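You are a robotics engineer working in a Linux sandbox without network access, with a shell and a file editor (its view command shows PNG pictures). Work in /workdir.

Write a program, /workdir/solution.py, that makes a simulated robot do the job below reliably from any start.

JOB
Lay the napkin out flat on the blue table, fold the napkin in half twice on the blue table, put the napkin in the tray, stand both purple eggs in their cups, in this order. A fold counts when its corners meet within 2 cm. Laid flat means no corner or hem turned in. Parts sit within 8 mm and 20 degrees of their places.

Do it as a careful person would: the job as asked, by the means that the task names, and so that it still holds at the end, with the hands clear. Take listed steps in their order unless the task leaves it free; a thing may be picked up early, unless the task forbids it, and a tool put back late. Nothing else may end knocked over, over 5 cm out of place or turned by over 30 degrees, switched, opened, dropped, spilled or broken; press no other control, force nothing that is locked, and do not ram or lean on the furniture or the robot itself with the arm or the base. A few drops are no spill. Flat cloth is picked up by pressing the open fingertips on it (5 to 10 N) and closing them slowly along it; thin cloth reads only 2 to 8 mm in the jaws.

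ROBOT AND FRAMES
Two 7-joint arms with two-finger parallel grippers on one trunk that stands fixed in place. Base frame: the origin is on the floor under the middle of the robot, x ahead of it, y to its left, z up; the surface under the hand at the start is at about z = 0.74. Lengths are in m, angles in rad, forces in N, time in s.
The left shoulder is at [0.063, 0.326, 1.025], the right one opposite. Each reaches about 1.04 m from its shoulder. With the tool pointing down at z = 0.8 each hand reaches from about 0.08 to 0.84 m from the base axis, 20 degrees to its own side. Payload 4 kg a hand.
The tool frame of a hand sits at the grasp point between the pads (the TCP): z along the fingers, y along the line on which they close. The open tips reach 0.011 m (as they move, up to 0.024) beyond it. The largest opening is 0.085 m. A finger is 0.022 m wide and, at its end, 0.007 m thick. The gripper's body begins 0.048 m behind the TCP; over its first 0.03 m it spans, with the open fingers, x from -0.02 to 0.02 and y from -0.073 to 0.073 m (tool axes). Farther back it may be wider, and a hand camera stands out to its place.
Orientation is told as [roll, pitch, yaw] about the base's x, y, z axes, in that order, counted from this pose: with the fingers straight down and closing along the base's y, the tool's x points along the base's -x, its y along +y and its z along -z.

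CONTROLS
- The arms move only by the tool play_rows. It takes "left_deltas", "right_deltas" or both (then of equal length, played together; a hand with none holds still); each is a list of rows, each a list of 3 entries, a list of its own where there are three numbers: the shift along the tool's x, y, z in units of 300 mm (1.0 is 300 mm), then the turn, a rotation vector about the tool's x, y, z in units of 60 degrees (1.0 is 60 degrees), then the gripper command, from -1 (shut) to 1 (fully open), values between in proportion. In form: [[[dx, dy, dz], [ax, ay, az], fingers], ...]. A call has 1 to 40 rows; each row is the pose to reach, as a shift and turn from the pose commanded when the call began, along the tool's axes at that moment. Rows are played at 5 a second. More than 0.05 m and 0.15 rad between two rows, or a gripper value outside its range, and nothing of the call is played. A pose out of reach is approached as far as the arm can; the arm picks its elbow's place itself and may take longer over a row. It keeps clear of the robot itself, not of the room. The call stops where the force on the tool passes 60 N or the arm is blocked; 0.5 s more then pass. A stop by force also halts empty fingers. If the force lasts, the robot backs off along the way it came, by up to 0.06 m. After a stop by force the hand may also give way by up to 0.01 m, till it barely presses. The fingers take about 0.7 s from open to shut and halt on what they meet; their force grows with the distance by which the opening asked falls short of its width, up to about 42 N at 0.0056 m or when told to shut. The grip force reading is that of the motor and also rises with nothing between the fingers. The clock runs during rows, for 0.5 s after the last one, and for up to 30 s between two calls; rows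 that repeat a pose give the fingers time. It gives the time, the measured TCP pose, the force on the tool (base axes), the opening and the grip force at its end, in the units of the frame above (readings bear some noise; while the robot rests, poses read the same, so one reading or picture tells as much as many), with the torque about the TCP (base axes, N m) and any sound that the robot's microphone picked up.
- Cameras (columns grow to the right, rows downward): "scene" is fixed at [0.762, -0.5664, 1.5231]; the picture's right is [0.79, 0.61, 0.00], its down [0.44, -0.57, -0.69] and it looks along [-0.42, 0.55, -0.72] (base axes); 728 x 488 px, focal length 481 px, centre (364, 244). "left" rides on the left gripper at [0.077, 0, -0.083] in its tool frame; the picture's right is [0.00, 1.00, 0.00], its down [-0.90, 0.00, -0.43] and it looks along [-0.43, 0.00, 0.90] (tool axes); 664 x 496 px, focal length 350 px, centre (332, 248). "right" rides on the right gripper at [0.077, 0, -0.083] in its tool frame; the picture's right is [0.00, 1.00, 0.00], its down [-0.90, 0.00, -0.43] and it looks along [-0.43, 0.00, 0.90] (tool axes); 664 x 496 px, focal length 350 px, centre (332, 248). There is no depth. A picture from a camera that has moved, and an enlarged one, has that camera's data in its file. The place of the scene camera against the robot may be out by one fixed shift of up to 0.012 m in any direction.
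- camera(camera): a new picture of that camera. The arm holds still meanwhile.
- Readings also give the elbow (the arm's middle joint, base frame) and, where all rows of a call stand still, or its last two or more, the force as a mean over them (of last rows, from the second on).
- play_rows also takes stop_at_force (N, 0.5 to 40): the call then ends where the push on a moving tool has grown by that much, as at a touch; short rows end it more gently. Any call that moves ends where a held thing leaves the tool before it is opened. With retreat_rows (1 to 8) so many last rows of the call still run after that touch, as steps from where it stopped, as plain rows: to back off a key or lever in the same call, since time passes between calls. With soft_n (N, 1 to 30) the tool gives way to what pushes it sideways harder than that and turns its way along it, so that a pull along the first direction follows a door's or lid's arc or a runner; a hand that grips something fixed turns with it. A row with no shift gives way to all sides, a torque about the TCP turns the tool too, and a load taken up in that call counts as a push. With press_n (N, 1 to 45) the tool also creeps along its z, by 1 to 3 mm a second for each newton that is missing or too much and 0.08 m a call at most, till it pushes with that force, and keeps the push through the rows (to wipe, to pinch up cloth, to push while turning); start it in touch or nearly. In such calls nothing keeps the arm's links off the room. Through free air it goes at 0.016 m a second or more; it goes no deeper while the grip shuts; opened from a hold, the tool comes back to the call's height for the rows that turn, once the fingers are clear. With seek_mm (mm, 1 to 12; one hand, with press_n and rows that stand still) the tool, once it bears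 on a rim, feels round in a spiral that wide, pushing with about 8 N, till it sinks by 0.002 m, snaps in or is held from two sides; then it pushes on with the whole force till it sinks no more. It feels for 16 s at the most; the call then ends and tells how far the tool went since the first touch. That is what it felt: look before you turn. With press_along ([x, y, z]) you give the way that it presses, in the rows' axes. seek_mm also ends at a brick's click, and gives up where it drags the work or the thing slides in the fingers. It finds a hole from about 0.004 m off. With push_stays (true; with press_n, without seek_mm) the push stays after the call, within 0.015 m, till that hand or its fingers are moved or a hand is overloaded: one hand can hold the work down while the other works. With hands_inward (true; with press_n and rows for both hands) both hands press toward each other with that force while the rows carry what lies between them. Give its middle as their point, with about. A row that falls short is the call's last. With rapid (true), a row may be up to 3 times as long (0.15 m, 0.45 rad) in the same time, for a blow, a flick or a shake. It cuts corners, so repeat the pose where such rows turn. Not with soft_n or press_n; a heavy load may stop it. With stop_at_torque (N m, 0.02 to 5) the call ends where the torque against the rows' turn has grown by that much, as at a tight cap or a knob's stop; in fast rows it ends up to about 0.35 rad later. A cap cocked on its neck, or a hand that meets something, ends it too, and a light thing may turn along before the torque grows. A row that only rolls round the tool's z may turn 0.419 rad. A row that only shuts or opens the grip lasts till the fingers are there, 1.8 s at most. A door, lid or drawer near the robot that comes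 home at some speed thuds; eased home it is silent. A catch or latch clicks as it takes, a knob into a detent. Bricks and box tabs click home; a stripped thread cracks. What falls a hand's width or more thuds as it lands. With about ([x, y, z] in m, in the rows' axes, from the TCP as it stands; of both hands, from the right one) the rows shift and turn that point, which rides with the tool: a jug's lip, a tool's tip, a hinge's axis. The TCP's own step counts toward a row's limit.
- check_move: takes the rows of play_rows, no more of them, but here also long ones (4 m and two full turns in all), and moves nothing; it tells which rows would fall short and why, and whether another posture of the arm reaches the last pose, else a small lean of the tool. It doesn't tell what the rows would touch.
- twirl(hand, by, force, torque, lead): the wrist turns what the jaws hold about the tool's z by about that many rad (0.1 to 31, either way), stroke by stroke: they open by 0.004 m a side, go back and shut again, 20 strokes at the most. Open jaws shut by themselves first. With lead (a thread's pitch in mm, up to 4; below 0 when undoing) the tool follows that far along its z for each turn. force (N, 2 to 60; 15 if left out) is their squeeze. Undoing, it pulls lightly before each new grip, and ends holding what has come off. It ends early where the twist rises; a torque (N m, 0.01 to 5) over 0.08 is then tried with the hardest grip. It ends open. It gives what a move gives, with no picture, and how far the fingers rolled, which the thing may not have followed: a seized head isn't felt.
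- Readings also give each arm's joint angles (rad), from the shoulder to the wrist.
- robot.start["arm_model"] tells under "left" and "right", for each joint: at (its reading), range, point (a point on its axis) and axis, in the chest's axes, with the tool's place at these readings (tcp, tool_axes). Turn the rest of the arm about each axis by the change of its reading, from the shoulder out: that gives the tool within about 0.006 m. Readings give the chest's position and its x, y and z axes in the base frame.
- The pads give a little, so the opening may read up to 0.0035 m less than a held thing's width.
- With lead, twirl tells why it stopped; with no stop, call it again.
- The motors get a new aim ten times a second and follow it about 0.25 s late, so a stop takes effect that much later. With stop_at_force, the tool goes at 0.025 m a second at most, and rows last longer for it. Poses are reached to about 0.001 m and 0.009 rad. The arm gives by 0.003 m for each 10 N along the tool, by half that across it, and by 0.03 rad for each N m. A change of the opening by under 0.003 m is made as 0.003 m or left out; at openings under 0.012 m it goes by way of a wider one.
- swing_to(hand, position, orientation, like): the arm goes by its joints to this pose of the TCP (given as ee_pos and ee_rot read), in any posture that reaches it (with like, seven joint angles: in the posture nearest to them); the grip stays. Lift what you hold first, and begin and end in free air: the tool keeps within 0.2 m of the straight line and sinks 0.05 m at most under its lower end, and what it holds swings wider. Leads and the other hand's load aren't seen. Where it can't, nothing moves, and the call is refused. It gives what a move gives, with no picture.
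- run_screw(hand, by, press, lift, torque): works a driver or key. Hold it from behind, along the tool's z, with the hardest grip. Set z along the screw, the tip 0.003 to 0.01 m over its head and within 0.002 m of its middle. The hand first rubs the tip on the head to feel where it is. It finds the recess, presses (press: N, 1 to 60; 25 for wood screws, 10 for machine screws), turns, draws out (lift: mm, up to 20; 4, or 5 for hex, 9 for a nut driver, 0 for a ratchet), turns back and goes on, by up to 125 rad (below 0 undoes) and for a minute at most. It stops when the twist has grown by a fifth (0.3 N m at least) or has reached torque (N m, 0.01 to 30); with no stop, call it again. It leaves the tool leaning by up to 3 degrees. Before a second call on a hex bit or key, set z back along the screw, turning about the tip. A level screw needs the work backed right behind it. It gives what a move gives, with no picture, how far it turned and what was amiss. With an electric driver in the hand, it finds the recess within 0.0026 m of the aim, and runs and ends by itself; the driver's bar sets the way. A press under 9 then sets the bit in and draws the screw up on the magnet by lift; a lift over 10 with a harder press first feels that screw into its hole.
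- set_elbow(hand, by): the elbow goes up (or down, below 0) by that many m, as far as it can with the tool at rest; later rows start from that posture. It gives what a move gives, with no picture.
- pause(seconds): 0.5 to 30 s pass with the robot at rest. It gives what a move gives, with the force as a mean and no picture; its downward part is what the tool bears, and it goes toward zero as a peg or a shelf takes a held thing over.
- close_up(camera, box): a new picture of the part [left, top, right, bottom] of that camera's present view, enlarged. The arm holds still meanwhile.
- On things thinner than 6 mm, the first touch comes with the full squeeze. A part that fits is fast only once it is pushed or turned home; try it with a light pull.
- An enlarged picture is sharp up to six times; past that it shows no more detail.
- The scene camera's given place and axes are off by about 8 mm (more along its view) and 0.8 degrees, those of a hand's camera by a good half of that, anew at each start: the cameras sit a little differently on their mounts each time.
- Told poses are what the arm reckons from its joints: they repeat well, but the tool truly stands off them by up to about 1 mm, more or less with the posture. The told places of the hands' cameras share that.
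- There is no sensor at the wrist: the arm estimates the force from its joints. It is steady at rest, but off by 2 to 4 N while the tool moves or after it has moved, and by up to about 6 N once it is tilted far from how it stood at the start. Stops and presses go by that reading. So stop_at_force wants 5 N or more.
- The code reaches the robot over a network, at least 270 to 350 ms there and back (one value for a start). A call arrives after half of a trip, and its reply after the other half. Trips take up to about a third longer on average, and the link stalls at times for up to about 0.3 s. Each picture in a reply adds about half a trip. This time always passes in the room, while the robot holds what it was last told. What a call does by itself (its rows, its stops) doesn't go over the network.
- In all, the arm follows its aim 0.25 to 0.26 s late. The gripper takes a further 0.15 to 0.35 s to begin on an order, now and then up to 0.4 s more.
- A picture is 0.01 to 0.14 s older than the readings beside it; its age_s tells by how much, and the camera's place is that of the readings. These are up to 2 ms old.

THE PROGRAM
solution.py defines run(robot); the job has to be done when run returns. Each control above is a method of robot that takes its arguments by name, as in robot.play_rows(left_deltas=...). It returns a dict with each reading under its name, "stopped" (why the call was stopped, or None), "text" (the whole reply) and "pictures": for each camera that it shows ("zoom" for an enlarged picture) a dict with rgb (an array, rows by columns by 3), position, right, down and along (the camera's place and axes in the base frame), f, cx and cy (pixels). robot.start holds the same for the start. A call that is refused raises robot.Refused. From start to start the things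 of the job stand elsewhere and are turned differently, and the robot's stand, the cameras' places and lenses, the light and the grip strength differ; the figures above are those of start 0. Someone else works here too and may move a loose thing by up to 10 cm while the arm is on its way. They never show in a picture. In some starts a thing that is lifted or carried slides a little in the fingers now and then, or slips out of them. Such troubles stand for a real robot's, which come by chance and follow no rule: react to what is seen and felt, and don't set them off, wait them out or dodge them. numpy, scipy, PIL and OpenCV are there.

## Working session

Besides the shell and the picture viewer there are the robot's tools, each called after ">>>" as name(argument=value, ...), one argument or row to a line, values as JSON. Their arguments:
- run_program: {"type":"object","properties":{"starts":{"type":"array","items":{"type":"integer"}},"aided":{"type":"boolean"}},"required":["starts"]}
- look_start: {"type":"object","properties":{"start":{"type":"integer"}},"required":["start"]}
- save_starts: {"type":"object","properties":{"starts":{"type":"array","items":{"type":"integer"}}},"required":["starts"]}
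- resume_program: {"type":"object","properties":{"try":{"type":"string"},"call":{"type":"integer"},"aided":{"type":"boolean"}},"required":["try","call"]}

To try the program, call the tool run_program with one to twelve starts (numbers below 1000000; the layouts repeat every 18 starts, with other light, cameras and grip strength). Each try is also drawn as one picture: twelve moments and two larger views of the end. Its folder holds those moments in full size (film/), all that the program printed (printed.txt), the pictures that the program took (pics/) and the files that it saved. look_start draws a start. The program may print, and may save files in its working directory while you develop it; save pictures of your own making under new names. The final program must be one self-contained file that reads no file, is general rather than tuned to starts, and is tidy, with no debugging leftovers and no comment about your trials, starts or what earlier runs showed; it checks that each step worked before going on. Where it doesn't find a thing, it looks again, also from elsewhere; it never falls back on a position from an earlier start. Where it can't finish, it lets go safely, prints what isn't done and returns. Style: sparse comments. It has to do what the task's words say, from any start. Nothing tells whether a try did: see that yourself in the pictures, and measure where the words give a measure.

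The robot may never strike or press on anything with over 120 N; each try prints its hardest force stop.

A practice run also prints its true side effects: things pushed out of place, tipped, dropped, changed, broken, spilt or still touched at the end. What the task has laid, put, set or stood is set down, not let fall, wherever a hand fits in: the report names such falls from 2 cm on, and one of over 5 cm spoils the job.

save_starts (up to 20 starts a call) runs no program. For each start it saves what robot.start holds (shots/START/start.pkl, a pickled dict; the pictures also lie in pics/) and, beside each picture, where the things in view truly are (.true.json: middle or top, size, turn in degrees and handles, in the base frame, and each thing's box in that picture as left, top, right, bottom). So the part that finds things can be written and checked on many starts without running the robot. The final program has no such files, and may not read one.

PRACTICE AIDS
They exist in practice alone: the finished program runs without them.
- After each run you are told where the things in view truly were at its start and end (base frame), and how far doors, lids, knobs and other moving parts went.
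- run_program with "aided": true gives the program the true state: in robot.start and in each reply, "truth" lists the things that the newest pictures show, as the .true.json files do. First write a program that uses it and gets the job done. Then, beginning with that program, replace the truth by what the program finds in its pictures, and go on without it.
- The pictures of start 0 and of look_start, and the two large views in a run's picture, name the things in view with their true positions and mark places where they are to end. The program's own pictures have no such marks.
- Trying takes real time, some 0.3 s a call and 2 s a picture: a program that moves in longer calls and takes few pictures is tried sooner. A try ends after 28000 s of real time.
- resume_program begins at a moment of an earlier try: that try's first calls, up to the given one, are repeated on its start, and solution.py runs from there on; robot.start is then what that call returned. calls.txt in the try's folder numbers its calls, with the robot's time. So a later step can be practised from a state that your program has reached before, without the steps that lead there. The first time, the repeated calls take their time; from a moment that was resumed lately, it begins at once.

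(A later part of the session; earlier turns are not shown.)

```bash
cd /workdir/dev; cat job.py
```

```text
class GiveUp(Exception):
    pass


Grip = namedtuple("Grip", "pose inward turn slide", defaults=(0, 0))
Hold = namedtuple("Hold", "p inward corner slant")
SIGN = {"left": 1, "right": -1}
OTHER = {"left": "right", "right": "left"}
CLOTH_Z = TABLE + 0.001
HELD = 0.0008
BITE = (-0.006, 0.037)
INSET = 0.03
# How far the top layer's checks seem to lie ahead of the napkin as a whole, once it is drawn into the tray.
LAG = np.array([0.005, -0.004])
PATIENCE = 700


def on_table(hand, p):
    """The pose within reach, leaning if it can so that both fingertips stay level."""
    level = in_reach(hand, p, heading(p.yaw))
    return grounded(level if level and np.linalg.norm(level.lean) < 0.8 else reachable(hand, p))


def ahead(hand, p):
    """The pose within reach, leaning away from the robot where the hand comes close to it."""
    return reachable(hand, p.but(lean=p.lean + FAR * np.clip(3 * (0.33 - p.tip[0]), 0, 0.55)))


def awkward(p):
    """How ill the pose suits a pinch: by its lean, by uneven fingertips and by a low camera."""
    return (2 * max(np.linalg.norm(p.lean) - 0.3, 0) + 30 * max(abs(p.rot[2, 1]) - 0.07, 0)
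            + 200 * max(0.05 - (p.rot @ EYE)[2], 0))


def grip_at(hand, point, inward, bite=BITE, then=None, tilt=0.0):
    """A pinch with the fingers that far inward of the point, and room in the wrist to face another way then."""
    tip = v3(point + inward * np.mean(bite), CLOTH_Z)
    turn = 0 if then is None else np.clip(wrap(angle(then) - angle(inward)), -1.7, 1.7)
    p = on_table(hand, pose(tip, fit_yaw(hand, tip, angle(inward) - PI / 2, turn), bite[1] - bite[0]))
    return Grip(p.but(lean=p.lean - tilt * inward), inward, turn)


def room(poses):
    """The gap between the two hands, each taken as a few balls."""
    balls = [[(p.back(d).tip, r) for d, r in ((0.03, 0.035), (0.1, 0.055), (0.17, 0.05), (0.25, 0.06), (0.33, 0.07))]
             + [(p.tip + p.rot @ EYE, 0.04)] for p in poses.values()]
    return min(dist(p, q) - r - s for p, r in balls[0] for q, s in balls[1]) if len(balls) == 2 else 1


def outward(hand, hold, way):
    """Which way the held edge faces once the napkin is laid."""
    return heading(hold.slant) * (way, SIGN[hand])


def spread_grips(holds, way):
    return {h: grip_at(h, k.p, k.inward, BITE, -outward(h, k, way), 0.04) for h, k in holds.items()}


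def hem_stretches(cloth):
    """Stretches of the outline, anticlockwise, that may be one hem: worth, length, and the holds at either end."""
    line, n = cloth.line, len(cloth.line)
    hull = cv2.convexHull(line.astype(np.float32))
    dents = np.array([cv2.pointPolygonTest(hull, p, True) for p in line.tolist()])

    def smooth(i, run):
        return -40 * dents.take(i + np.arange(run), mode="wrap").max()

    def plain(i):
        return [Hold(*cloth.edge(line[i % n]), None, 0)]

    def by(k, lead, side):
        across = unit(lead + side)
        return [Hold(*cloth.edge(k.p + INSET * lead), k.p, 0), Hold(*cloth.edge(k.p + INSET * side), k.p, PI / 2),
                Hold(k.p + INSET * across, across, k.p, PI / 4)]

    corners = [k for k in cloth.points() if k.match > 0.6]
    for k in corners:
        i = cloth.index(k.p)
        yield 1.5 + smooth(i, 270), 0.23, by(k, k.a, k.b), plain(i + 270)
        yield 1.5 + smooth(i - 270, 270), 0.23, plain(i - 270), by(k, k.b, k.a)
        for m in corners:
            run = (cloth.index(m.p) - i) % n
            if abs(k.kind - m.kind) == 1 or 320 < run < 1100 * dist(k.p, m.p) < 400:
                yield 3 if 250 < run < 420 else 1.5, SIDE - 2 * INSET, by(k, k.a, k.b), by(m, m.b, m.a)
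    if cloth.area > 0.8 * SIDE ** 2:
        frame = cloth.frame()
        for p, q in zip(frame, np.roll(frame, -1, 0)):
            ends = [[Hold(*cloth.edge(r), None, 0)] for r in (p + INSET * unit(q - p), q - INSET * unit(q - p))]
            yield 2.9 - 20 * (cloth.gap(p) + cloth.gap(q)), min(dist(ends[0][0].p, ends[1][0].p), SIDE - 2 * INSET), *ends
    for i in range(0, n, 40):
        yield smooth(i, 240), 0.22, plain(i), plain(i + 240)


def best_holds(cloth, spent, clear):
    """Where the hands should take the napkin, how far apart to draw them, and whether to lay it along x or against it."""
    options = []
    for worth, span, firsts, seconds in hem_stretches(cloth):
        for first, second, way in itertools.product(firsts, seconds, (1, -1)):
            holds = dict(zip(HANDS, (second, first)[::way]))
            chord, (dx, dy) = dist(first.p, second.p), holds["left"].p - holds["right"].p
            if dy < (0.03 if dx < 0 else 0.1) or not all(cloth.true[cloth.index(k.p)] and clear(k.p) for k in holds.values()):
                continue
            poses = {h: g.pose for h, g in spread_grips(holds, way).items()}
            score = worth + 4 * chord - abs(dx) - 0.5 * (bool(first.slant) + bool(second.slant)) - sum(map(awkward, poses.values()))
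            score -= 0.8 * sum(dist(holds["left"].p, p) + dist(holds["right"].p, q) < 0.1 for p, q in spent)
            if room(poses) > 0.01:
                options.append((score, holds, max(span - 0.005, min(chord, 0.26)) - 0.018 * (bool(first.slant) + bool(second.slant)), way))
    return max(options, key=lambda option: option[0])[1:] if options else None


class Job:
    def __init__(self, robot):
        self.arms = Arms(robot)

    # Looking

    def survey(self):
        """Finds the tray and the cups, and from the cups how the hand cameras really sit."""
        A = self.arms
        first = A.robot.start["pictures"]["right"]
        A.swing("right", pose([0.45, -0.28, 1.02], PI, OPEN))
        A.swing("left", pose([0.45, 0.26, 1.02], PI, OPEN))
        for aim in ((0.48, -0.18), (0.58, -0.18), (0.38, -0.18), (0.48, -0.35), (0.48, 0.0)):
            A.travel({"right": aimed("right", v3(aim, RIM), 0.68, lean=(-0.3, 0))})
            wide = A.shot("right")
            tray = find_tray(wide)
            cups = tray and find_cups(wide, tray[0], 0.15)
            if cups is not None:
                break
        else:
            raise GiveUp("the tray with the cups was not found")
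        for _ in range(3):
            views = []
            for hand in ("right", "left"):
                if hand == "left":
                    A.travel({"right": pose([0.4, cups[0, 1] - 0.4, 1.0], PI - 0.5, OPEN)})
                straight = angle(cups[0] - SHOULDER[hand][:2]) + PI
                for far, turn, aside in ((0.45, 0, 0.13), (0.45, 0, -0.13), (0.4, 1.2, 0), (0.2, 1.2, 0), (0.2, -1.2, 0), (0.4, -1.2, 0)):
                    yaw = straight + turn
                    A.travel({hand: aimed(hand, v3(cups.mean(0) + aside * perp(heading(yaw)), CUP_TOP), far, yaw)})
                    pic = A.shot(hand)
                    seen = find_cups(pic, cups.mean(0), 0.04)
                    log("cups", hand, far, seen)  #D
                    if seen is not None:
                        views.append((hand, pic, seen))
            A.travel({"left": pose([0.45, cups[0, 1] + 0.4, 1.05], PI, OPEN)})
            if all(sum(v[0] == h for v in views) >= 4 for h in HANDS):
                mount, cups, misfit = calibrate(views)
                log("calib", A.reply["time"], mount["left"], mount["right"], cups, float(misfit))  #D
                if misfit < 5:
                    break
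        else:
            raise GiveUp("the hand cameras could not be checked on the cups")
        A.mount, self.cups = mount, cups
        self.tray, self.tray_way = find_tray(corrected(wide, mount["right"])) or tray
        for aside in ((-0.05, 0.3), (-0.12, 0.2), (0.05, 0.2)):
            A.travel({"left": aimed("left", v3(self.tray + aside, TABLE), 0.58)})
            self.edge = find_edge(A.shot("left"), self.tray)
            if self.edge:
                break
        else:
            raise GiveUp("the table's near edge was not found")
        log("tray", self.tray, self.tray_way, "edge", self.tray[0] - self.edge)  #D
        self.site = np.array([max(self.edge + 0.05, 0.31) + SIDE / 2, self.tray[1] + 0.38])

    def over_tray(self, xy, margin):
        off = xy - self.tray
        return (abs(off @ self.tray_way) < TRAY[0] / 2 + margin) & (abs(off @ perp(self.tray_way)) < TRAY[1] / 2 + margin)

    def cloth_in(self, pic, lo, hi, near=None):
        plan = Plan(pic, lo, hi, CLOTH_Z)
        x, y = plan.grid.transpose(2, 0, 1)
        return find_cloth(plan, ~self.over_tray(plan.grid, 0.016) & (x > self.edge + 0.008) & (y < self.tray[1] + 0.735), near)

    def rest(self, hand):
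        y = self.site[1] + (0.35 if hand == "left" else -0.42)
        return pose([0.42, y, 1.0], fit_yaw(hand, [0.42, y], PI, 0, 2 * PI), OPEN)

    def overview(self, aim=None, hand="left", busy=False):
        """The whole napkin from above; with busy, the other hand stays where it is."""
        A = self.arms
        aim, cloth = self.site if aim is None else aim, None
        for elsewhere in ((0.15, 0), (0, 0.2), (0, -0.2), (-0.1, 0)):
            goals = {hand: aimed(hand, v3(aim, TABLE), 0.66, lean=(-0.3, 0))}
            A.travel(goals if busy else {**goals, OTHER[hand]: self.rest(OTHER[hand])})
            cloth = self.cloth_in(A.shot(hand), aim - 0.35, aim + 0.35)
            report("overview", A, cloth)  #D
            if cloth and (cloth.whole or busy or dist(cloth.middle, aim) < 0.03):
                break
            aim = cloth.middle if cloth else self.site + elsewhere
        if not cloth:
            raise GiveUp("the napkin was not found")
        return cloth

    def close_looks(self, grips, points):
        """The napkin round each point, seen from just over the grip there."""
        A = self.arms
        views = {h: aimed(h, v3(p, TABLE), 0.21, grips[h].pose.yaw, grips[h].pose.lean) for h, p in points.items()}
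        if room(views) < 0.01:
            views = {h: g.pose.back(0.12).but(width=OPEN) for h, g in grips.items()}
        A.travel(views)
        return {h: self.cloth_in(A.shot(h), p - 0.09, p + 0.09, p) for h, p in points.items()}

    def confirmed(self, holds, grips):
        """The holds as they look from close by, or None if the napkin is no longer there."""
        fresh = {}
        for h, cloth in self.close_looks(grips, {h: k.p + 0.01 * k.inward for h, k in holds.items()}).items():
            k = holds[h]
            if not cloth or cloth.gap(k.p if k.corner is None else k.corner) > 0.025:
                return None
            same = [c.p - k.corner for c in cloth.points() if k.corner is not None and dist(c.p, k.corner) < 0.02 and c.match > 0.6]
            p = k.p + sum(same[:1])
            fresh[h] = k._replace(p=p if k.slant else cloth.edge(p)[0])
        return fresh

    # Handling cloth

    def pinch(self, grips, tries, most=0.02, step=0.006, press=7, eased=False):
        """Presses the open fingertips down and shuts them, if eased the last bit just off the table; tells whether all hold cloth.

        Each try says how much wider the outer and the inner finger start, and whether the outer one does the closing alone."""
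        A = self.arms
        todo = grips
        for k, (outer, inner, sweep) in enumerate(tries):
            poses = {h: g.pose.moved(v3(g.inward) * (inner - outer) / 2).but(width=g.pose.width + outer + inner) for h, g in todo.items()}
            if k:
                self.stroke({h: -tries[k - 1][2] * g.inward for h, g in todo.items()}, max(p.width for p in poses.values()))
            if not A.travel({h: p.back(0.04) for h, p in poses.items()}, ({h: p.back(0.005) for h, p in poses.items()}, 0.03), height=0.78):
                return False
            now = {h: A.at[h].moved(v3(g.inward) * g.slide) for h, g in todo.items()}
            wide = max(p.width for p in poses.values())
            parts = list(np.linspace(1, 0.015 / wide, round(wide / step) - 1)) + [0] * 3 * (not eased)
            A.play([{h: A.at[h] for h in todo}] * 3 + between(A.at, now, 0.003)
                   + [{h: now[h].but(width=now[h].width * f).moved(v3(g.inward) * sweep * now[h].width / 2 * (1 - f)) for h, g in todo.items()}
                      for f in parts], press_n=press)
            if eased:
                A.play([{h: A.at[h].moved(0.0015 * UP).but(width=0) for h in todo}] * 4)
            log("  pinch", A.reply["time"], [(h, np.round(A.at[h].lean, 2).tolist(), round(A.at[h].yaw, 2), A.width(h)) for h in todo])  #D
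            todo = {h: g for h, g in grips.items() if not HELD < A.width(h) < most}
            if not todo:
                return True
        return False

    def holding(self, hands=HANDS):
        return all(HELD < self.arms.width(h) < 0.02 for h in hands)

    def carry(self, *legs, **kw):
        """Goes through the legs, also after one hand has lost the cloth; tells whether all hands still hold it."""
        A = self.arms
        hands = list(legs[0][0])
        rows = A.route(*legs)
        for _ in range(4):
            if A.play(rows, **kw) or "left the tool" not in (A.reply["stopped"] or ""):
                break
            log("  lost", [A.width(h) for h in hands])  #D
            if all(A.width(h) < HELD for h in hands):
                break
            i = min(range(len(rows)), key=lambda i: dist(rows[i][hands[0]].tip, A.at[hands[0]].tip))
            rows = between(A.at, rows[i]) + rows[i + 1:]
        return not A.reply["stopped"] and self.holding(hands)

    def let_go(self, hands=HANDS, width=0.05):
        A = self.arms
        height = max(A.at[h].tip[2] * self.holding([h]) for h in hands)
        if height > 0.78:
            ahead = max(self.edge + 0.2 - min(A.at[h].tip[0] for h in hands), 0) if height > 0.95 else 0
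            over = {h: A.at[h].moved((ahead, 0, 0)) for h in hands}
            A.go({h: reachable(h, p) for h, p in over.items()}, ({h: reachable(h, p.but(tip=v3(p.tip, 0.765))) for h, p in over.items()}, 0.025))
        now = {h: A.at[h].but(width=max(width, A.at[h].width)) for h in hands}
        A.play([now] * 3 + between(now, {h: reachable(h, p.back(0.06)) for h, p in now.items()}, 0.025))

    def stroke(self, ways, width=OPEN, rows=9):
        """Presses the shut fingers down and opens them: one stays, the other strokes the cloth the given way."""
        now = dict(self.arms.at)
        self.arms.play([{h: now[h].but(width=width * f).moved(v3(way) * width / 2 * f) for h, way in ways.items()}
                        for f in [0] * 4 + list(np.linspace(0.15, 1, rows)) + [1]], press_n=6)

    def sweep(self, starts, way, raised=0.03):
        """Sets the fingers down shut at the starts and sweeps from there, with the moving finger a little raised."""
        A = self.arms
        starts = {h: p.but(lean=p.lean - raised * way) for h, p in starts.items()}
        A.go(({h: A.at[h].but(tip=v3(A.at[h].tip, TABLE + 0.045)) for h in starts}, 0.02),
             ({h: p.moved(0.04 * UP) for h, p in starts.items()}, 0.02, 5), (starts, 0.015))
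        self.stroke({h: way for h in starts}, rows=13)
        self.let_go(starts)

    def set_down(self, hand, p):
        """Brings the shut fingers to the pose, by a low way over the cloth."""
< truncated lines 291-323 >
...     end = self.site[0] + forward * (SIDE / 2 - BITE[1] - flap)

        def at(back, z):
            back, z = (back - flap, z - flap) if z > 0.8 else (back, z)
            row = {h: pose([end - forward * back, self.site[1] + SIGN[h] * span / 2, z], g.pose.yaw + g.turn, 0) for h, g in grips.items()}
            return {h: on_table(h, p) if z < 0.8 else ahead(h, p) for h, p in row.items()}

        while room(at(0.25, 1.13)) < 0.01:
            span += 0.01
        span = self.draw_apart(span)
        if room(at(0.25, 1.13)) < 0.01 or not any(self.holding([h]) for h in HANDS):
            return
        top = at(0.39, 1.085)
        lift = [(at(0.25, 1.13), 0.04), (top, 0.02), (top, 1, 5)]
        lay = [(at(0.37, 1.07), 0.025), (at(0.27, 1.035), 0.025), (at(0.025, 0.765), 0.025), (at(0, TABLE + 0.004), 0.012)]
        if forward > 0 and self.edge > 0.21:
            rim = end - self.edge - 0.01 + flap
            lift = [(at(0.25, 1.13), 0.04), (at(rim + 0.035, 1.13), 0.025), (at(rim + 0.035, 1.085), 1, 4)]
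            lay = [(at(rim + 0.035, 1.01), 0.025), (at(rim - 0.06, 1.0), 0.025), (at(rim - 0.2, 0.93), 0.025), *lay[2:]]
        held = self.carry(*lift, *lay)
        if held and turn_over:
            A.play([{h: A.at[h].but(width=OPEN) for h in HANDS}] * 3)
            self.sweep(at(0.03 + flap, TABLE + 0.004), np.array([forward, 0]))
        elif held:
            self.stroke({h: outward(h, k, way) for h, k in holds.items()}, 0.06)
        log("  laid", A.reply["time"], way, span, held, turn_over)  #D

    def at_corners(self, cloth):
        """For the near and for the far pair of corners, the ways inward and a function for poses on them."""
        frame = cloth.frame()
        first = min(range(4), key=lambda i: frame[i] @ (1, -1))
        for pair in ((first, first + 1), (first - 1, first - 2)):
            corners = {h: frame[i % 4] for h, i in zip(HANDS, pair)}
            inward = {h: unit(cloth.middle - p) for h, p in corners.items()}
            yield inward, lambda within, z: {h: on_table(h, pose(v3(p + inward[h] * within, TABLE + z), fit_yaw(h, p, angle(inward[h]) + PI / 2), 0))
                                             for h, p in corners.items()}

    def stroke_corners(self, cloth):
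        for inward, at in self.at_corners(cloth):
            self.arms.travel(at(0.092, 0.04), (at(0.092, 0.004), 0.015), height=0.79)
            self.stroke({h: -way for h, way in inward.items()})
            self.arms.go({h: self.arms.at[h].back(0.045) for h in HANDS})

    def press_corners(self, cloth):
        A = self.arms
        for _, at in self.at_corners(cloth):
            A.travel(at(0.065, 0.03), (at(0.045, 0.007), 0.012), (at(0.014, 0.004), 0.008), height=0.79)
            A.play([dict(A.at)] * 5, press_n=6)
            A.go({h: A.at[h].back(0.05) for h in HANDS})

    def flatten(self):
        """Gives the napkin once it lies flat, or None if it will not."""
        A = self.arms
        aim, spent, turn_over, stuck = self.site + (0.06, 0), [], False, 0
        for _ in range(10):
            cloth = self.overview(aim)
            stuck = stuck + 1 if cloth.area < 0.55 * SIDE ** 2 else 0
            aim, stroked = None, cloth.flat(0.88, 0.3, 0.042, 0.045) and not cloth.flat(0.965, 0.338, 0.008, 0.008)
            if stroked:
                self.stroke_corners(cloth)
                TAG[0] = "stroked"  #D
                cloth = self.overview()
            if cloth.flat(0.93, 0.325, 0.016, 0.018):
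                self.press_corners(cloth)
                TAG[0] = "pressed"  #D
                cloth = self.overview()
                if cloth.flat(0.965, 0.338, 0.0105, 0.012):
                    self.kind = cloth.kind()
                    return cloth
            if A.reply["time"] > VAR.get("limit", 1e9):  #D
                raise GiveUp("time")  #D
            choice = best_holds(cloth, spent, lambda p: not self.over_tray(p, 0.03))
            if not choice or stuck > 3 or A.reply["time"] > PATIENCE:
                break
            holds, span, way = choice
            # What the strokes have not opened is tucked under.
            turn_over = stroked and not turn_over and not any(k.slant for k in holds.values()) and max(map(cloth.gap, cloth.frame())) > 0.0105
            TAG[0] = f"w{way}" + "T" * int(turn_over)  #D
            log("CYCLE", TAG[0], span, *[x for k in holds.values() for x in (k.p, "-CDS"[(k.corner is not None) + round(k.slant / (PI / 4))])])  #D
            spent.append([k.p for k in holds.values()])
            holds = self.confirmed(holds, spread_grips(holds, way))
            if holds:
                grips = spread_grips(holds, way)
                if self.pinch(grips, [(0, 0, 1), (0, 0.02, 0), (0, 0.035, 0)]):
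                    self.spread(holds, grips, span, way, turn_over)
                    spent = [[A.at[h].tip[:2] for h in HANDS]]
                self.let_go()
        return None

    # Folding

    def fold_once(self, cloth):
        """Lifts the napkin by its middle line, so that it hangs doubled, and draws it back on over the table's edge, hems trailing."""
        A = self.arms
        f, grips, half = cloth.facing(FAR), {}, 1.35 * CHECK
        mark(self.arms, f[3], unit(f[3] - f[0]), [(f[0], f[3]), (f[1], f[2])])  #D
        for h, p, q in (("left", f[1], f[2]), ("right", f[3], f[0])):
            along, inward = unit(q - p), perp(unit(q - p))
            middle = cloth.weave((p + q) / 2 + CHECK * (inward - along) + square_of(6, along, inward), along, inward, 2)[1] + CHECK * (along - inward)
            log("  middle", np.rint(1000 * (middle - (p + q) / 2)))  #D
            grips[h] = grip_at(h, middle + 0.018 * inward, along, (-half, half))
        if not self.pinch(grips, [(w, w, 0) for w in (0, 0, CHECK)], most=0.007, step=0.004, press=8, eased=True):
            return self.let_go()
        held = dict(A.at)
        start, turn = np.mean([p.tip[:2] for p in held.values()], 0), PI / 2 - angle(held["left"].tip - held["right"].tip)

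        def at(x, z, part=1.0):
            middle, spin = start + part * ((x, self.site[1] - 0.035) - start), Rot.from_rotvec(UP * turn * part)
            return {h: reachable(h, pose(spin.apply(p.tip - v3(start, TABLE)) * (0.993, 0.993, 1) + v3(middle, TABLE + z), p.yaw + turn * part, 0, part * np.clip(2.5 * (0.45 - x), 0.25, 0.52) * FAR))
                    for h, p in held.items()}

        beyond, goal = self.edge - 0.025, max(self.edge + 0.05, 0.295) + SIDE / 2 - CHECK
        if self.carry((at(0, 0.03, 0), 0.01)) and self.carry((at(0, 0.2, 0), 0.025), (at(beyond, 0.2, 0.5), 0.025), (at(beyond, 0.2), 0.02), (at(beyond, 0.19), 1, 4)):
            pair("hung", A, True)  #D
            path = [(beyond, 0.15), (beyond + 0.012, 0.12), (self.edge + 0.05, 0.11), (self.edge + 0.12, 0.08), (goal - 0.025, 0.03), (goal, 0.01)]
            if self.carry(*[(at(x, z), 0.015) for x, z in path]):
                pair("landed", A, True)  #D
                now = {h: A.at[h].but(width=0.03) for h in HANDS}
                A.play([now] * 2)
                A.go(*[({h: reachable(h, p.moved((x, 0, z))) for h, p in now.items()}, 0.015, 3) for x, z in ((0.012, 0.008), (0.045, 0.015))])
        self.let_go()

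    def folded(self):
        TAG[0] = "folded"  #D
        cloth = self.overview()
        pair("look", self.arms)  #D
        gaps("FOLD", self.arms)  #D
        return cloth

    def neat(self, cloth, folds):
        if VAR.get("accept"):  #D
            log("NEAT", cloth.folds(FAR) == folds and not cloth.faults(FAR, self.kind, 0.003 * folds - 0.001))  #D
            return cloth.folds(FAR) == folds  #D
        return cloth.folds(FAR) == folds and not cloth.faults(FAR, self.kind, 0.003 * folds - 0.001)

    def shortfall(self, corner, along, across):
        """How much farther the held end has to go, by how far from the left far corner the new crease lies."""
        TAG[0] = "mid"  #D
        plan = Plan(self.arms.shot("left", WHOLE), corner - 0.28, corner + 0.06, TABLE + 0.01)
        runs = np.arange(0.12, 0.21, 0.0005)
        lines = corner - np.multiply.outer(np.arange(0.04, 0.085, 0.01), across)[:, None] - np.multiply.outer(runs, along)
        table = plan.at(plan.warm, lines) < np.percentile(plan.warm[plan.seen], 10) + 0.17
        crease = np.median([runs[line.argmax()] if line.any() else SIDE / 2 for line in table])
        log("  crease", round(1000 * crease, 1))  #D
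        return np.interp(crease, (0.15, 0.174, 0.185, 0.195), (-0.047, -0.001, 0.014, 0.028))

    def iron_fold(self, corner, along, across):
        """Strokes the second fold's top layers out to their hems, line by line from the left far corner."""
        for near in (0.024, 0.108, 0.157):
            self.iron(corner - near * across, along)
        pair("swept", self.arms, bool(VAR.get("shots")))  #D

    def fold_twice(self, cloth, within):
        """Turns the right end of the doubled napkin over onto its left end; the left hand holds it that far from the crease."""
        A = self.arms
        f = cloth.facing(FAR)
        along, across = unit(f[2] - f[3]), unit(f[0] + f[1] - f[2] - f[3])
        mark(self.arms, f[2], along, None)  #D
        ends = {"left": f[:2] - within * across, "right": f[:2] - 0.016 * across}
        # The hands stand one behind the other, so they lean apart.
        back = 0.17 + np.clip(3 * (dist(f[0] + 0.1 * across, SHOULDER["right"][:2]) - 0.675), 0, 0.25)

        def at(h, t, z, width=0.0, more=0.0):
            start, goal = ends[h]
            tip = v3(start + along * (0.038 - width / 2 + more) + (goal - start - 0.004 * across - 0.078 * along) * t, TABLE + z)
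            p = grounded(pose(tip, fit_yaw(h, start, angle(-across), 0, 2 * PI), width, (0.55 * (h == "right") - back) * across))
            p = reachable(h, p.but(lean=p.lean - along * (0.03 if width else 0.35 * t * (h == "right"))))
            return p.moved(0.02 * t * abs(p.rot[2, 1]) * UP)

        def over(t, z, more=0.0):
            return {h: at(h, t, z, 0, more) for h in HANDS}

        # The left hand first slides the top layer back a little, so that its outer finger meets the bottom layer first.
        grips = {"left": Grip(at("left", 0, 0.001, 0.047, -0.002), along, 0, 0.006), "right": Grip(at("right", 0, 0.001, 0.043), along)}
        A.travel({"right": grips["right"].pose.back(0.04)})
        if not (self.pinch(grips, [(0, 0, 1)], press=9) and self.carry((over(0.03, 0.025), 0.008), (over(0.03, 0.025), 1, 2))):
            log("  missed", A.width("left"), A.width("right"))  #D
            A.go((over(0, 0.004), 0.015))
            self.stroke({h: -along for h in HANDS}, 0.06)
            return self.let_go()
        self.carry(*[(over(t, z), 0.025) for t, z in ((0.08, 0.04), (0.2, 0.08), (0.3, 0.095), (0.5, 0.11), (0.75, 0.085), (0.87, 0.045))])
        more = self.shortfall(f[1], along, across)
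        pair("mid", A)  #D
        self.carry((over(0.95, 0.014, more), 0.015), (over(1, 0.011, more), 0.008))
        pair("carried", A, bool(VAR.get("shots")))  #D
        A.play([{"left": A.at["left"].but(width=OPEN), "right": A.at["right"].but(width=0.035)}] * 3)
        A.go(({h: reachable(h, p.moved(0.05 * UP)) for h, p in A.at.items()}, 0.025))
        A.go({h: A.at[h].moved(v3(along) * (0.02 if h == "left" else -0.13)).but(width=0) for h in HANDS})
        pair("opened", A, bool(VAR.get("shots")))  #D
        self.iron_fold(f[1], along, across)

    def open_up(self, cloth):
        """Hangs a napkin that is folded once from its top layer, and lays it down on its other face; tells whether it got hold."""
        frame = cloth.facing(FAR)
        along = unit(frame[3] - frame[2])
        inward, holds, grips = perp(along), {}, {}
        for h, corner in zip(HANDS, frame[2:]):
            point = corner + SIGN[h] * INSET * along
            places = point + np.mgrid[22:37, -22:-7].reshape(2, -1).T @ np.array([inward, along]) / 1000
            depth = (cloth.weave(places, inward, along, 2)[1] - point) @ inward
            holds[h] = Hold(point, inward, None, 0)
            grips[h] = grip_at(h, point, inward, (depth - 0.001, depth + 2 * CHECK + 0.001), -outward(h, holds[h], -1))
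        held = self.pinch(grips, [(0, 0, 0), (0.001, 0.001, 0), (0.001 - CHECK, 0.001 + CHECK, 0)], most=0.0028, step=0.004)
        if held:
            self.spread(holds, grips, SIDE - 2 * INSET - 0.005, -1, True, 0.021)
        self.let_go()
        return held

    def shake_out(self, cloth):
        """Hangs the napkin from the top layer near its open corner, and lays it down trailing."""
        A = self.arms
        corner = cloth.line[np.argmax(cloth.line @ heading(2.36))]
        inward = unit(cloth.middle - corner)
        grip = grip_at("left", corner + 0.048 * inward if cloth.true[cloth.index(corner)] else cloth.middle, inward, (-0.017, 0.017))
        grip = grip._replace(pose=grip.pose.moved((TRAY_FLOOR - TABLE) * UP))

        def at(t, z):
            return {"left": reachable("left", pose(v3(self.site + t * heading(0.85), z), grip.pose.yaw, 0))}

        A.travel({"right": self.rest("right")})
        if self.pinch({"left": grip}, [(w, w, 0) for w in (0, 0.005, 0.013)]):
            up = [({"left": reachable("left", A.at["left"].moved(z * UP))}, step) for z, step in ((0.06, 0.02), (0.44, 0.04))]
            self.carry(*up, (at(-0.2, 1.2), 0.03), (at(-0.2, 1.2), 1, 4), (at(-0.1, 1.12), 0.03), (at(0.17, 0.78), 0.03), (at(0.2, 0.75), 0.015))
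        self.let_go(["left"])

    def fold_napkin(self):
        """Gives the napkin once it lies folded twice; begins anew where a fold does not come out right."""
        while self.arms.reply["time"] < PATIENCE:
            square = self.flatten()
            log("VARIANT", VAR)  #D
            if square is not None:
                self.fold_once(square)
            cloth = self.folded()
            for within in (0.121, 0.135, 0.121):
                if square is not None and self.neat(cloth, 1):
                    self.fold_twice(cloth, within)
                    cloth = self.folded()
            if square is not None and cloth.folds(FAR) == 2 and cloth.faults(FAR, self.kind, 0.005).get("left", 0) is None:
                log("REIRON")  #D
                f = cloth.facing(FAR)
                self.arms.travel({h: pose(v3(f[1] + (0, y), 0.83), fit_yaw(h, f[1], PI, 0, 2 * PI), 0, (0, lean))
                                  for h, y, lean in (("left", -0.04, 0.3), ("right", -0.17, -0.6))})
                self.iron_fold(f[1], unit(f[1] - f[0]), unit(f[1] - f[2]))
                cloth = self.folded()
            if square is not None and self.neat(cloth, 2):
                return cloth
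            log("REDO", self.arms.reply["time"])  #D
            if cloth.area < 0.6 * SIDE ** 2 and not (cloth.folds(FAR) == 1 and self.open_up(cloth)):
                self.shake_out(cloth)
        raise GiveUp("the napkin would not fold with its corners meeting")
```

```bash
cd /workdir/dev; sed -n 286,326p job.py; cat core.py
```

```text
        self.stroke({h: way for h in starts}, rows=13)
        self.let_go(starts)

    def set_down(self, hand, p):
        """Brings the shut fingers to the pose, by a low way over the cloth."""
        A = self.arms
        A.go(({hand: p.moved(0.04 * UP)}, 0.035), ({hand: p}, 0.015))

    def iron(self, point, way):
        """The right hand holds the cloth down while the left one strokes it that way, out over the point."""
        A = self.arms
        pin, start = (grounded(pose(v3(point - behind * way, TABLE + 0.002), A.at[h].yaw, 0, lean * way))
                      for h, behind, lean in (("right", 0.15, -0.6), ("left", 0.08, 0.3)))
        self.set_down("right", pin)
        A.play([{"right": A.at["right"]}] * 4, press_n=11, press_along=(-UP @ pin.rot).tolist(), push_stays=True)
        self.set_down("left", start)
        A.play([{"left": A.at["left"].moved(v3(way) * d)} for d in [0] * 2 + list(np.arange(14) * 0.0072)], press_n=4, press_along=(-UP @ start.rot).tolist())
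        A.go(({h: A.at[h].moved(0.045 * UP) for h in HANDS}, 0.025))

    # Laying flat

    def draw_apart(self, span):
        """Lifts the held cloth a little and draws the hands that far apart, or until it is taut; gives how far they are."""
        A = self.arms
        self.carry(({h: reachable(h, A.at[h].moved(0.06 * UP)) for h in HANDS}, 0.02))
        chord = A.at["left"].tip - A.at["right"].tip
        more = span - np.linalg.norm(chord)
        if more > 0.005 and self.holding():
            self.carry(({h: reachable(h, A.at[h].moved(SIGN[h] * unit(chord) * more / 2)) for h in HANDS}, 0.005), stop_at_force=12)
            if A.reply["stopped"] and self.holding():
                return dist(A.at["left"].tip, A.at["right"].tip) - 0.015
        return span

    def spread(self, holds, grips, span, way, turn_over, flap=0.0):
        """Hangs the napkin from both hands and lays it down, trailing, along x or against it."""
        A = self.arms
        forward = -way if turn_over else way
        end = self.site[0] + forward * (SIDE / 2 - BITE[1] - flap)

        def at(back, z):
            back, z = (back - flap, z - flap) if z > 0.8 else (back, z)
import itertools
import math
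from collections import namedtuple

import cv2
import numpy as np
from scipy import ndimage, optimize
from scipy.spatial.transform import Rotation as Rot

PI = math.pi
HANDS = ("left", "right")
TABLE = 0.74
TIP = 0.024
OPEN = 0.085
SHOULDER = {"left": np.array([0.06, 0.33, 1.025]), "right": np.array([0.06, -0.33, 1.025])}
WRIST = 0.335
NEAR, REACH = 0.33, 0.705
UPPER_ARM, FOREARM = 0.42, 0.314
YAWS = {"left": (0.3, 5.4), "right": (0.9, 6.0)}
POSTURE = {"left": [0.0, 0.45, -0.5, 1.45, 0.2, 1.35, -0.4], "right": [-0.1, 0.45, -0.5, 1.45, 0.2, 1.35, -0.4]}
FLIP = np.diag([-1.0, 1.0, -1.0])
UP, FAR = np.array([0.0, 0.0, 1.0]), np.array([1.0, 0.0])
EYE = np.array([0.077, 0.0, -0.083 - TIP])
GAZE = np.array([-0.18, 0.0, 0.984])
ZOOM, WHOLE = [125, 0, 539, 310], [0, 0, 664, 496]
FINGERS = [0.24, 0.27, 0.47, 0.95], [0.5, 0.09, 0.09, 0.4]
SIDE = 0.354
CHECK = SIDE / 24
TRAY = (0.33, 0.25)
TRAY_FLOOR, RIM = 0.745, 0.76
CUP_TOP, CUP_R, CUP_GAP = 0.775, 0.0225, 0.068
EGG_R, EGG_L, EGG_POINT = 0.0212, 0.0276, 0.0022
SEAT = 0.7905
WAYS = np.array([[math.cos(a), math.sin(a)] for a in np.arange(32) * PI / 16])


DUMP, TAG = [], [""]  #D
def log(*a):  #D
    with open("log.txt", "a") as f:  #D
        print(*[np.round(x, 4).tolist() if isinstance(x, (np.ndarray, float)) else x for x in a], file=f)  #D


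def unit(v):
    return np.asarray(v, float) / max(np.linalg.norm(v), 1e-9)


def dist(a, b):
    return float(np.linalg.norm(np.asarray(a) - b))


def v3(xy, z=0.0):
    return np.array([xy[0], xy[1], z], float)


def heading(a):
    return np.array([math.cos(a), math.sin(a)])


def angle(v):
    return math.atan2(v[1], v[0])


def perp(v):
    return np.array([-v[1], v[0]])


def cross(a, b):
    return a[..., 0] * b[..., 1] - a[..., 1] * b[..., 0]


def wrap(a, period=2 * PI):
    return (a + period / 2) % period - period / 2


class Pose(namedtuple("Pose", "tip yaw lean width")):
    """Place of the shut fingertips, unwrapped yaw, lean (toward the wrist, in rad) and opening."""

    @property
    def rot(self):
        return Rot.from_rotvec(v3(perp(self.lean))).as_matrix() @ Rot.from_rotvec(UP * self.yaw).as_matrix() @ FLIP

    @property
    def tcp(self):
        return self.tip - TIP * self.rot[:, 2]

    @property
    def wrist(self):
        return self.tip - WRIST * self.rot[:, 2]

    def but(self, **kw):
        return self._replace(**kw)

    def moved(self, d):
        return self._replace(tip=self.tip + d)

    def back(self, d):
        return self.moved(-d * self.rot[:, 2])


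def pose(tip, yaw, width, lean=(0, 0)):
    return Pose(np.array(tip, float), float(yaw), np.array(lean, float), float(width))


def pose_of(tip, rot, width):
    R = rot @ FLIP
    lean = unit(R[:2, 2]) * math.acos(min(R[2, 2], 1))
    return pose(tip, angle((Rot.from_rotvec(-v3(perp(lean))).as_matrix() @ R)[:, 0]), width, lean)


def fit_yaw(hand, tip, yaw, turn=0.0, period=PI):
    """Of the equal yaws, the one that leaves the wrist most room for the turn to come."""
    mid = angle(np.asarray(tip)[:2] - SHOULDER[hand][:2]) + sum(YAWS[hand]) / 2 - turn / 2
    return mid + wrap(yaw - mid, period)


def in_reach(hand, p, way=None):
    """The pose, leaned toward the shoulder (or along a given way) as far as the reach demands."""
    to = unit((SHOULDER[hand] - p.tip)[:2])
    way = to if way is None else way * np.sign(way @ to)
    for a in np.arange(0, 1.2, 0.01):
        q = p.but(lean=p.lean + a * way)
        if dist(q.wrist, SHOULDER[hand]) < REACH:
            return q
    return None


def reachable(hand, p):
    return in_reach(hand, p) or p


def grounded(p):
    """The pose shifted so that the low edge of the leaning fingertips meets the aim."""
    tilt = np.linalg.norm(p.lean)
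    return p.moved(v3(-0.008 * unit(p.lean) * min(1, tilt / 0.15), 0.011 * math.sin(tilt)))


def aimed(hand, target, far, yaw=None, lean=(0, 0)):
    """A pose that has the target in the clear part of the hand's picture, that far from the camera."""
    to, a = unit((SHOULDER[hand] - target)[:2]), 0
    for _ in range(50):
        p = pose(target, fit_yaw(hand, target, PI, 0, 2 * PI) if yaw is None else yaw, OPEN, lean + a * to)
        p = p.moved(-p.rot @ (EYE + far * GAZE))
        reach = dist(p.wrist, SHOULDER[hand])
        if NEAR < reach < REACH:
            break
        a += 0.02 * np.sign(reach - 0.5)
    return p


def between(a, b, step=0.045, rows=1):
    """Rows from the poses a to the poses b, each a dict by hand."""
    need = max(max((dist(a[h].tip, b[h].tip) + TIP * dist(a[h].lean, b[h].lean)) / step,
                   math.hypot(a[h].yaw - b[h].yaw, dist(a[h].lean, b[h].lean)) / 0.13) for h in b)
    n = max(rows, math.ceil(need))
    return [{h: Pose(*(u + (v - u) * k / n for u, v in zip(a[h], b[h]))) for h in b} for k in range(1, n + 1)]


class Arms:
    def __init__(self, robot):
        self.robot, self.reply = robot, robot.start
        if "left_ee_pos" not in self.reply:  #D
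            self.reply = robot.pause(seconds=0.5)  #D
        self.at, self.mount = {}, {h: np.zeros(6) for h in HANDS}
        for h in HANDS:
            w = self.width(h)
            j7 = self.reply[h + "_joint angles"][6]
            self.at[h] = pose([0, 0, 0], PI - j7 if h == "left" else PI + j7, 0 if w < 0.012 else min(w, OPEN))
            self.at[h] = self.measured(h)

    def width(self, hand):
        return self.reply[hand + "_gripper_width"]

    def force(self, hand):
        return np.array(self.reply.get(hand + "_mean force", self.reply[hand + "_wrist_force"]))

    def measured(self, hand):
        old, rot = self.at[hand], Rot.from_euler("xyz", self.reply[hand + "_ee_rot"]).as_matrix() @ FLIP
        p = pose_of(self.reply[hand + "_ee_pos"] + TIP * rot[:, 2], rot, old.width)
        return p.but(yaw=old.yaw + wrap(p.yaw - old.yaw))

    def deltas(self, rows):
        out = {}
        for h in rows[0]:
            R, p = self.at[h].rot, self.at[h].tcp
            out[h + "_deltas"] = [[(R.T @ (r[h].tcp - p) / 0.3).tolist(),
                                   (Rot.from_matrix(R.T @ r[h].rot).as_rotvec() / (PI / 3)).tolist(),
                                   float(np.clip(2 * r[h].width / OPEN - 1, -1, 1))] for r in rows]
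        return out

    def play(self, rows, **kw):
        """Plays the rows; tells whether the hands arrived."""
        while rows:
            n = next((i for i, r in enumerate(rows[:40]) if any(abs(r[h].yaw - self.at[h].yaw) > 2.2 for h in r)), 40)
            part, rows = rows[:n], rows[n:]
            self.reply = self.robot.play_rows(**self.deltas(part), **kw)
            for ln in self.reply["text"].split("\n"):  #D
                if not ln.startswith(("time", "left_", "right_", "chest", "left joints", "right joints", "stops so far")):  #D
                    log("   !", self.reply["time"], ln[:200])  #D
            short = bool(self.reply["stopped"]) or "out of reach" in self.reply["text"]
            for h, p in part[-1].items():
                self.at[h] = p
                real = self.measured(h)
                if short or "press_n" in kw or dist(real.tip, p.tip) > 0.008:
                    self.at[h] = real
            if self.reply["stopped"] or any(dist(self.at[h].tip, p.tip) > 0.015 for h, p in part[-1].items()) and short:
                return False
            if rows:
                rows = between(self.at, rows[0]) + rows[1:]
        return True

    def route(self, *legs):
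        """Rows through the legs, each a dict of poses by hand, or that with a step and a least number of rows."""
        rows, now = [], self.at
        for leg in legs:
            goal, *pace = leg if isinstance(leg, tuple) else (leg,)
            rows += between(now, goal, *pace)
            now = goal
        return rows

    def go(self, *legs, **kw):
        return self.play(self.route(*legs), **kw)

    def way_to(self, goals, height):
        """Legs up, across and down to the goals."""
        up = {h: reachable(h, self.at[h].but(tip=v3(self.at[h].tip, max(self.at[h].tip[2], height)))) for h in goals}
        over = {h: reachable(h, p.but(tip=v3(p.tip, max(p.tip[2], height)))) for h, p in goals.items()}
        return [leg for leg, end in ((up, self.at), (over, goals)) if any(dist(leg[h].tip, end[h].tip) > 1e-6 for h in goals)] + [goals]

    def travel(self, goals, *then, height=0.85):
        return self.go(*self.way_to(goals, height), *then)

    def can(self, *legs):
        rows = self.route(*legs)
        text = self.robot.check_move(**self.deltas(rows[::-math.ceil(len(rows) / 40)][::-1]))["text"]
        log("  can", text[:200])  #D
        return "every row is in reach" in text

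    def shot(self, hand, box=ZOOM):
        self.seen = self.robot.close_up(camera=hand, box=box)
        pic = dict(self.seen["pictures"]["zoom"], open=self.width(hand) > 0.08)
        DUMP.append(dict(hand=hand, time=self.reply["time"], mount=self.mount[hand], truth=self.seen.get("truth"), open=pic["open"], tag=TAG[0]))  #D
        return corrected(pic, self.mount[hand])

    def straighten(self, hand):
        """Brings an arm that has wandered into an odd posture back into the usual one."""
        joints = self.reply[hand + "_joint angles"]
        log("  joints", hand, joints, self.reply[hand + "_elbow"])  #D
        if joints[5] < 0 or not -0.5 < joints[1] < 1.1 or abs(joints[2]) > 1.8 or abs(joints[4]) > 1.5:
            p = self.at[hand]
            self.travel({hand: pose([0.45, p.tip[1], 1.02], fit_yaw(hand, [0.45, p.tip[1]], PI, 0, 2 * PI), OPEN)}, height=0.95)
            self.swing(hand, self.at[hand])

    def swing(self, hand, p):
        rpy = Rot.from_matrix(p.rot @ FLIP).as_euler("xyz")
        try:
            self.reply = self.robot.swing_to(hand=hand, position=p.tcp.tolist(), orientation=rpy.tolist(), like=POSTURE[hand])
        except self.robot.Refused as e:
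            log("refused", hand, str(e))  #D
            return self.go({hand: p})
        self.at[hand] = p.but(width=self.at[hand].width)
        self.at[hand] = self.measured(hand)
        log("swing", hand, self.reply["time"], self.reply[hand + "_joint angles"], self.reply["stopped"])  #D


def nap(reply):  #D
    return next((t for t in reply.get("truth", []) if t["name"] == "napkin"), None)  #D
```

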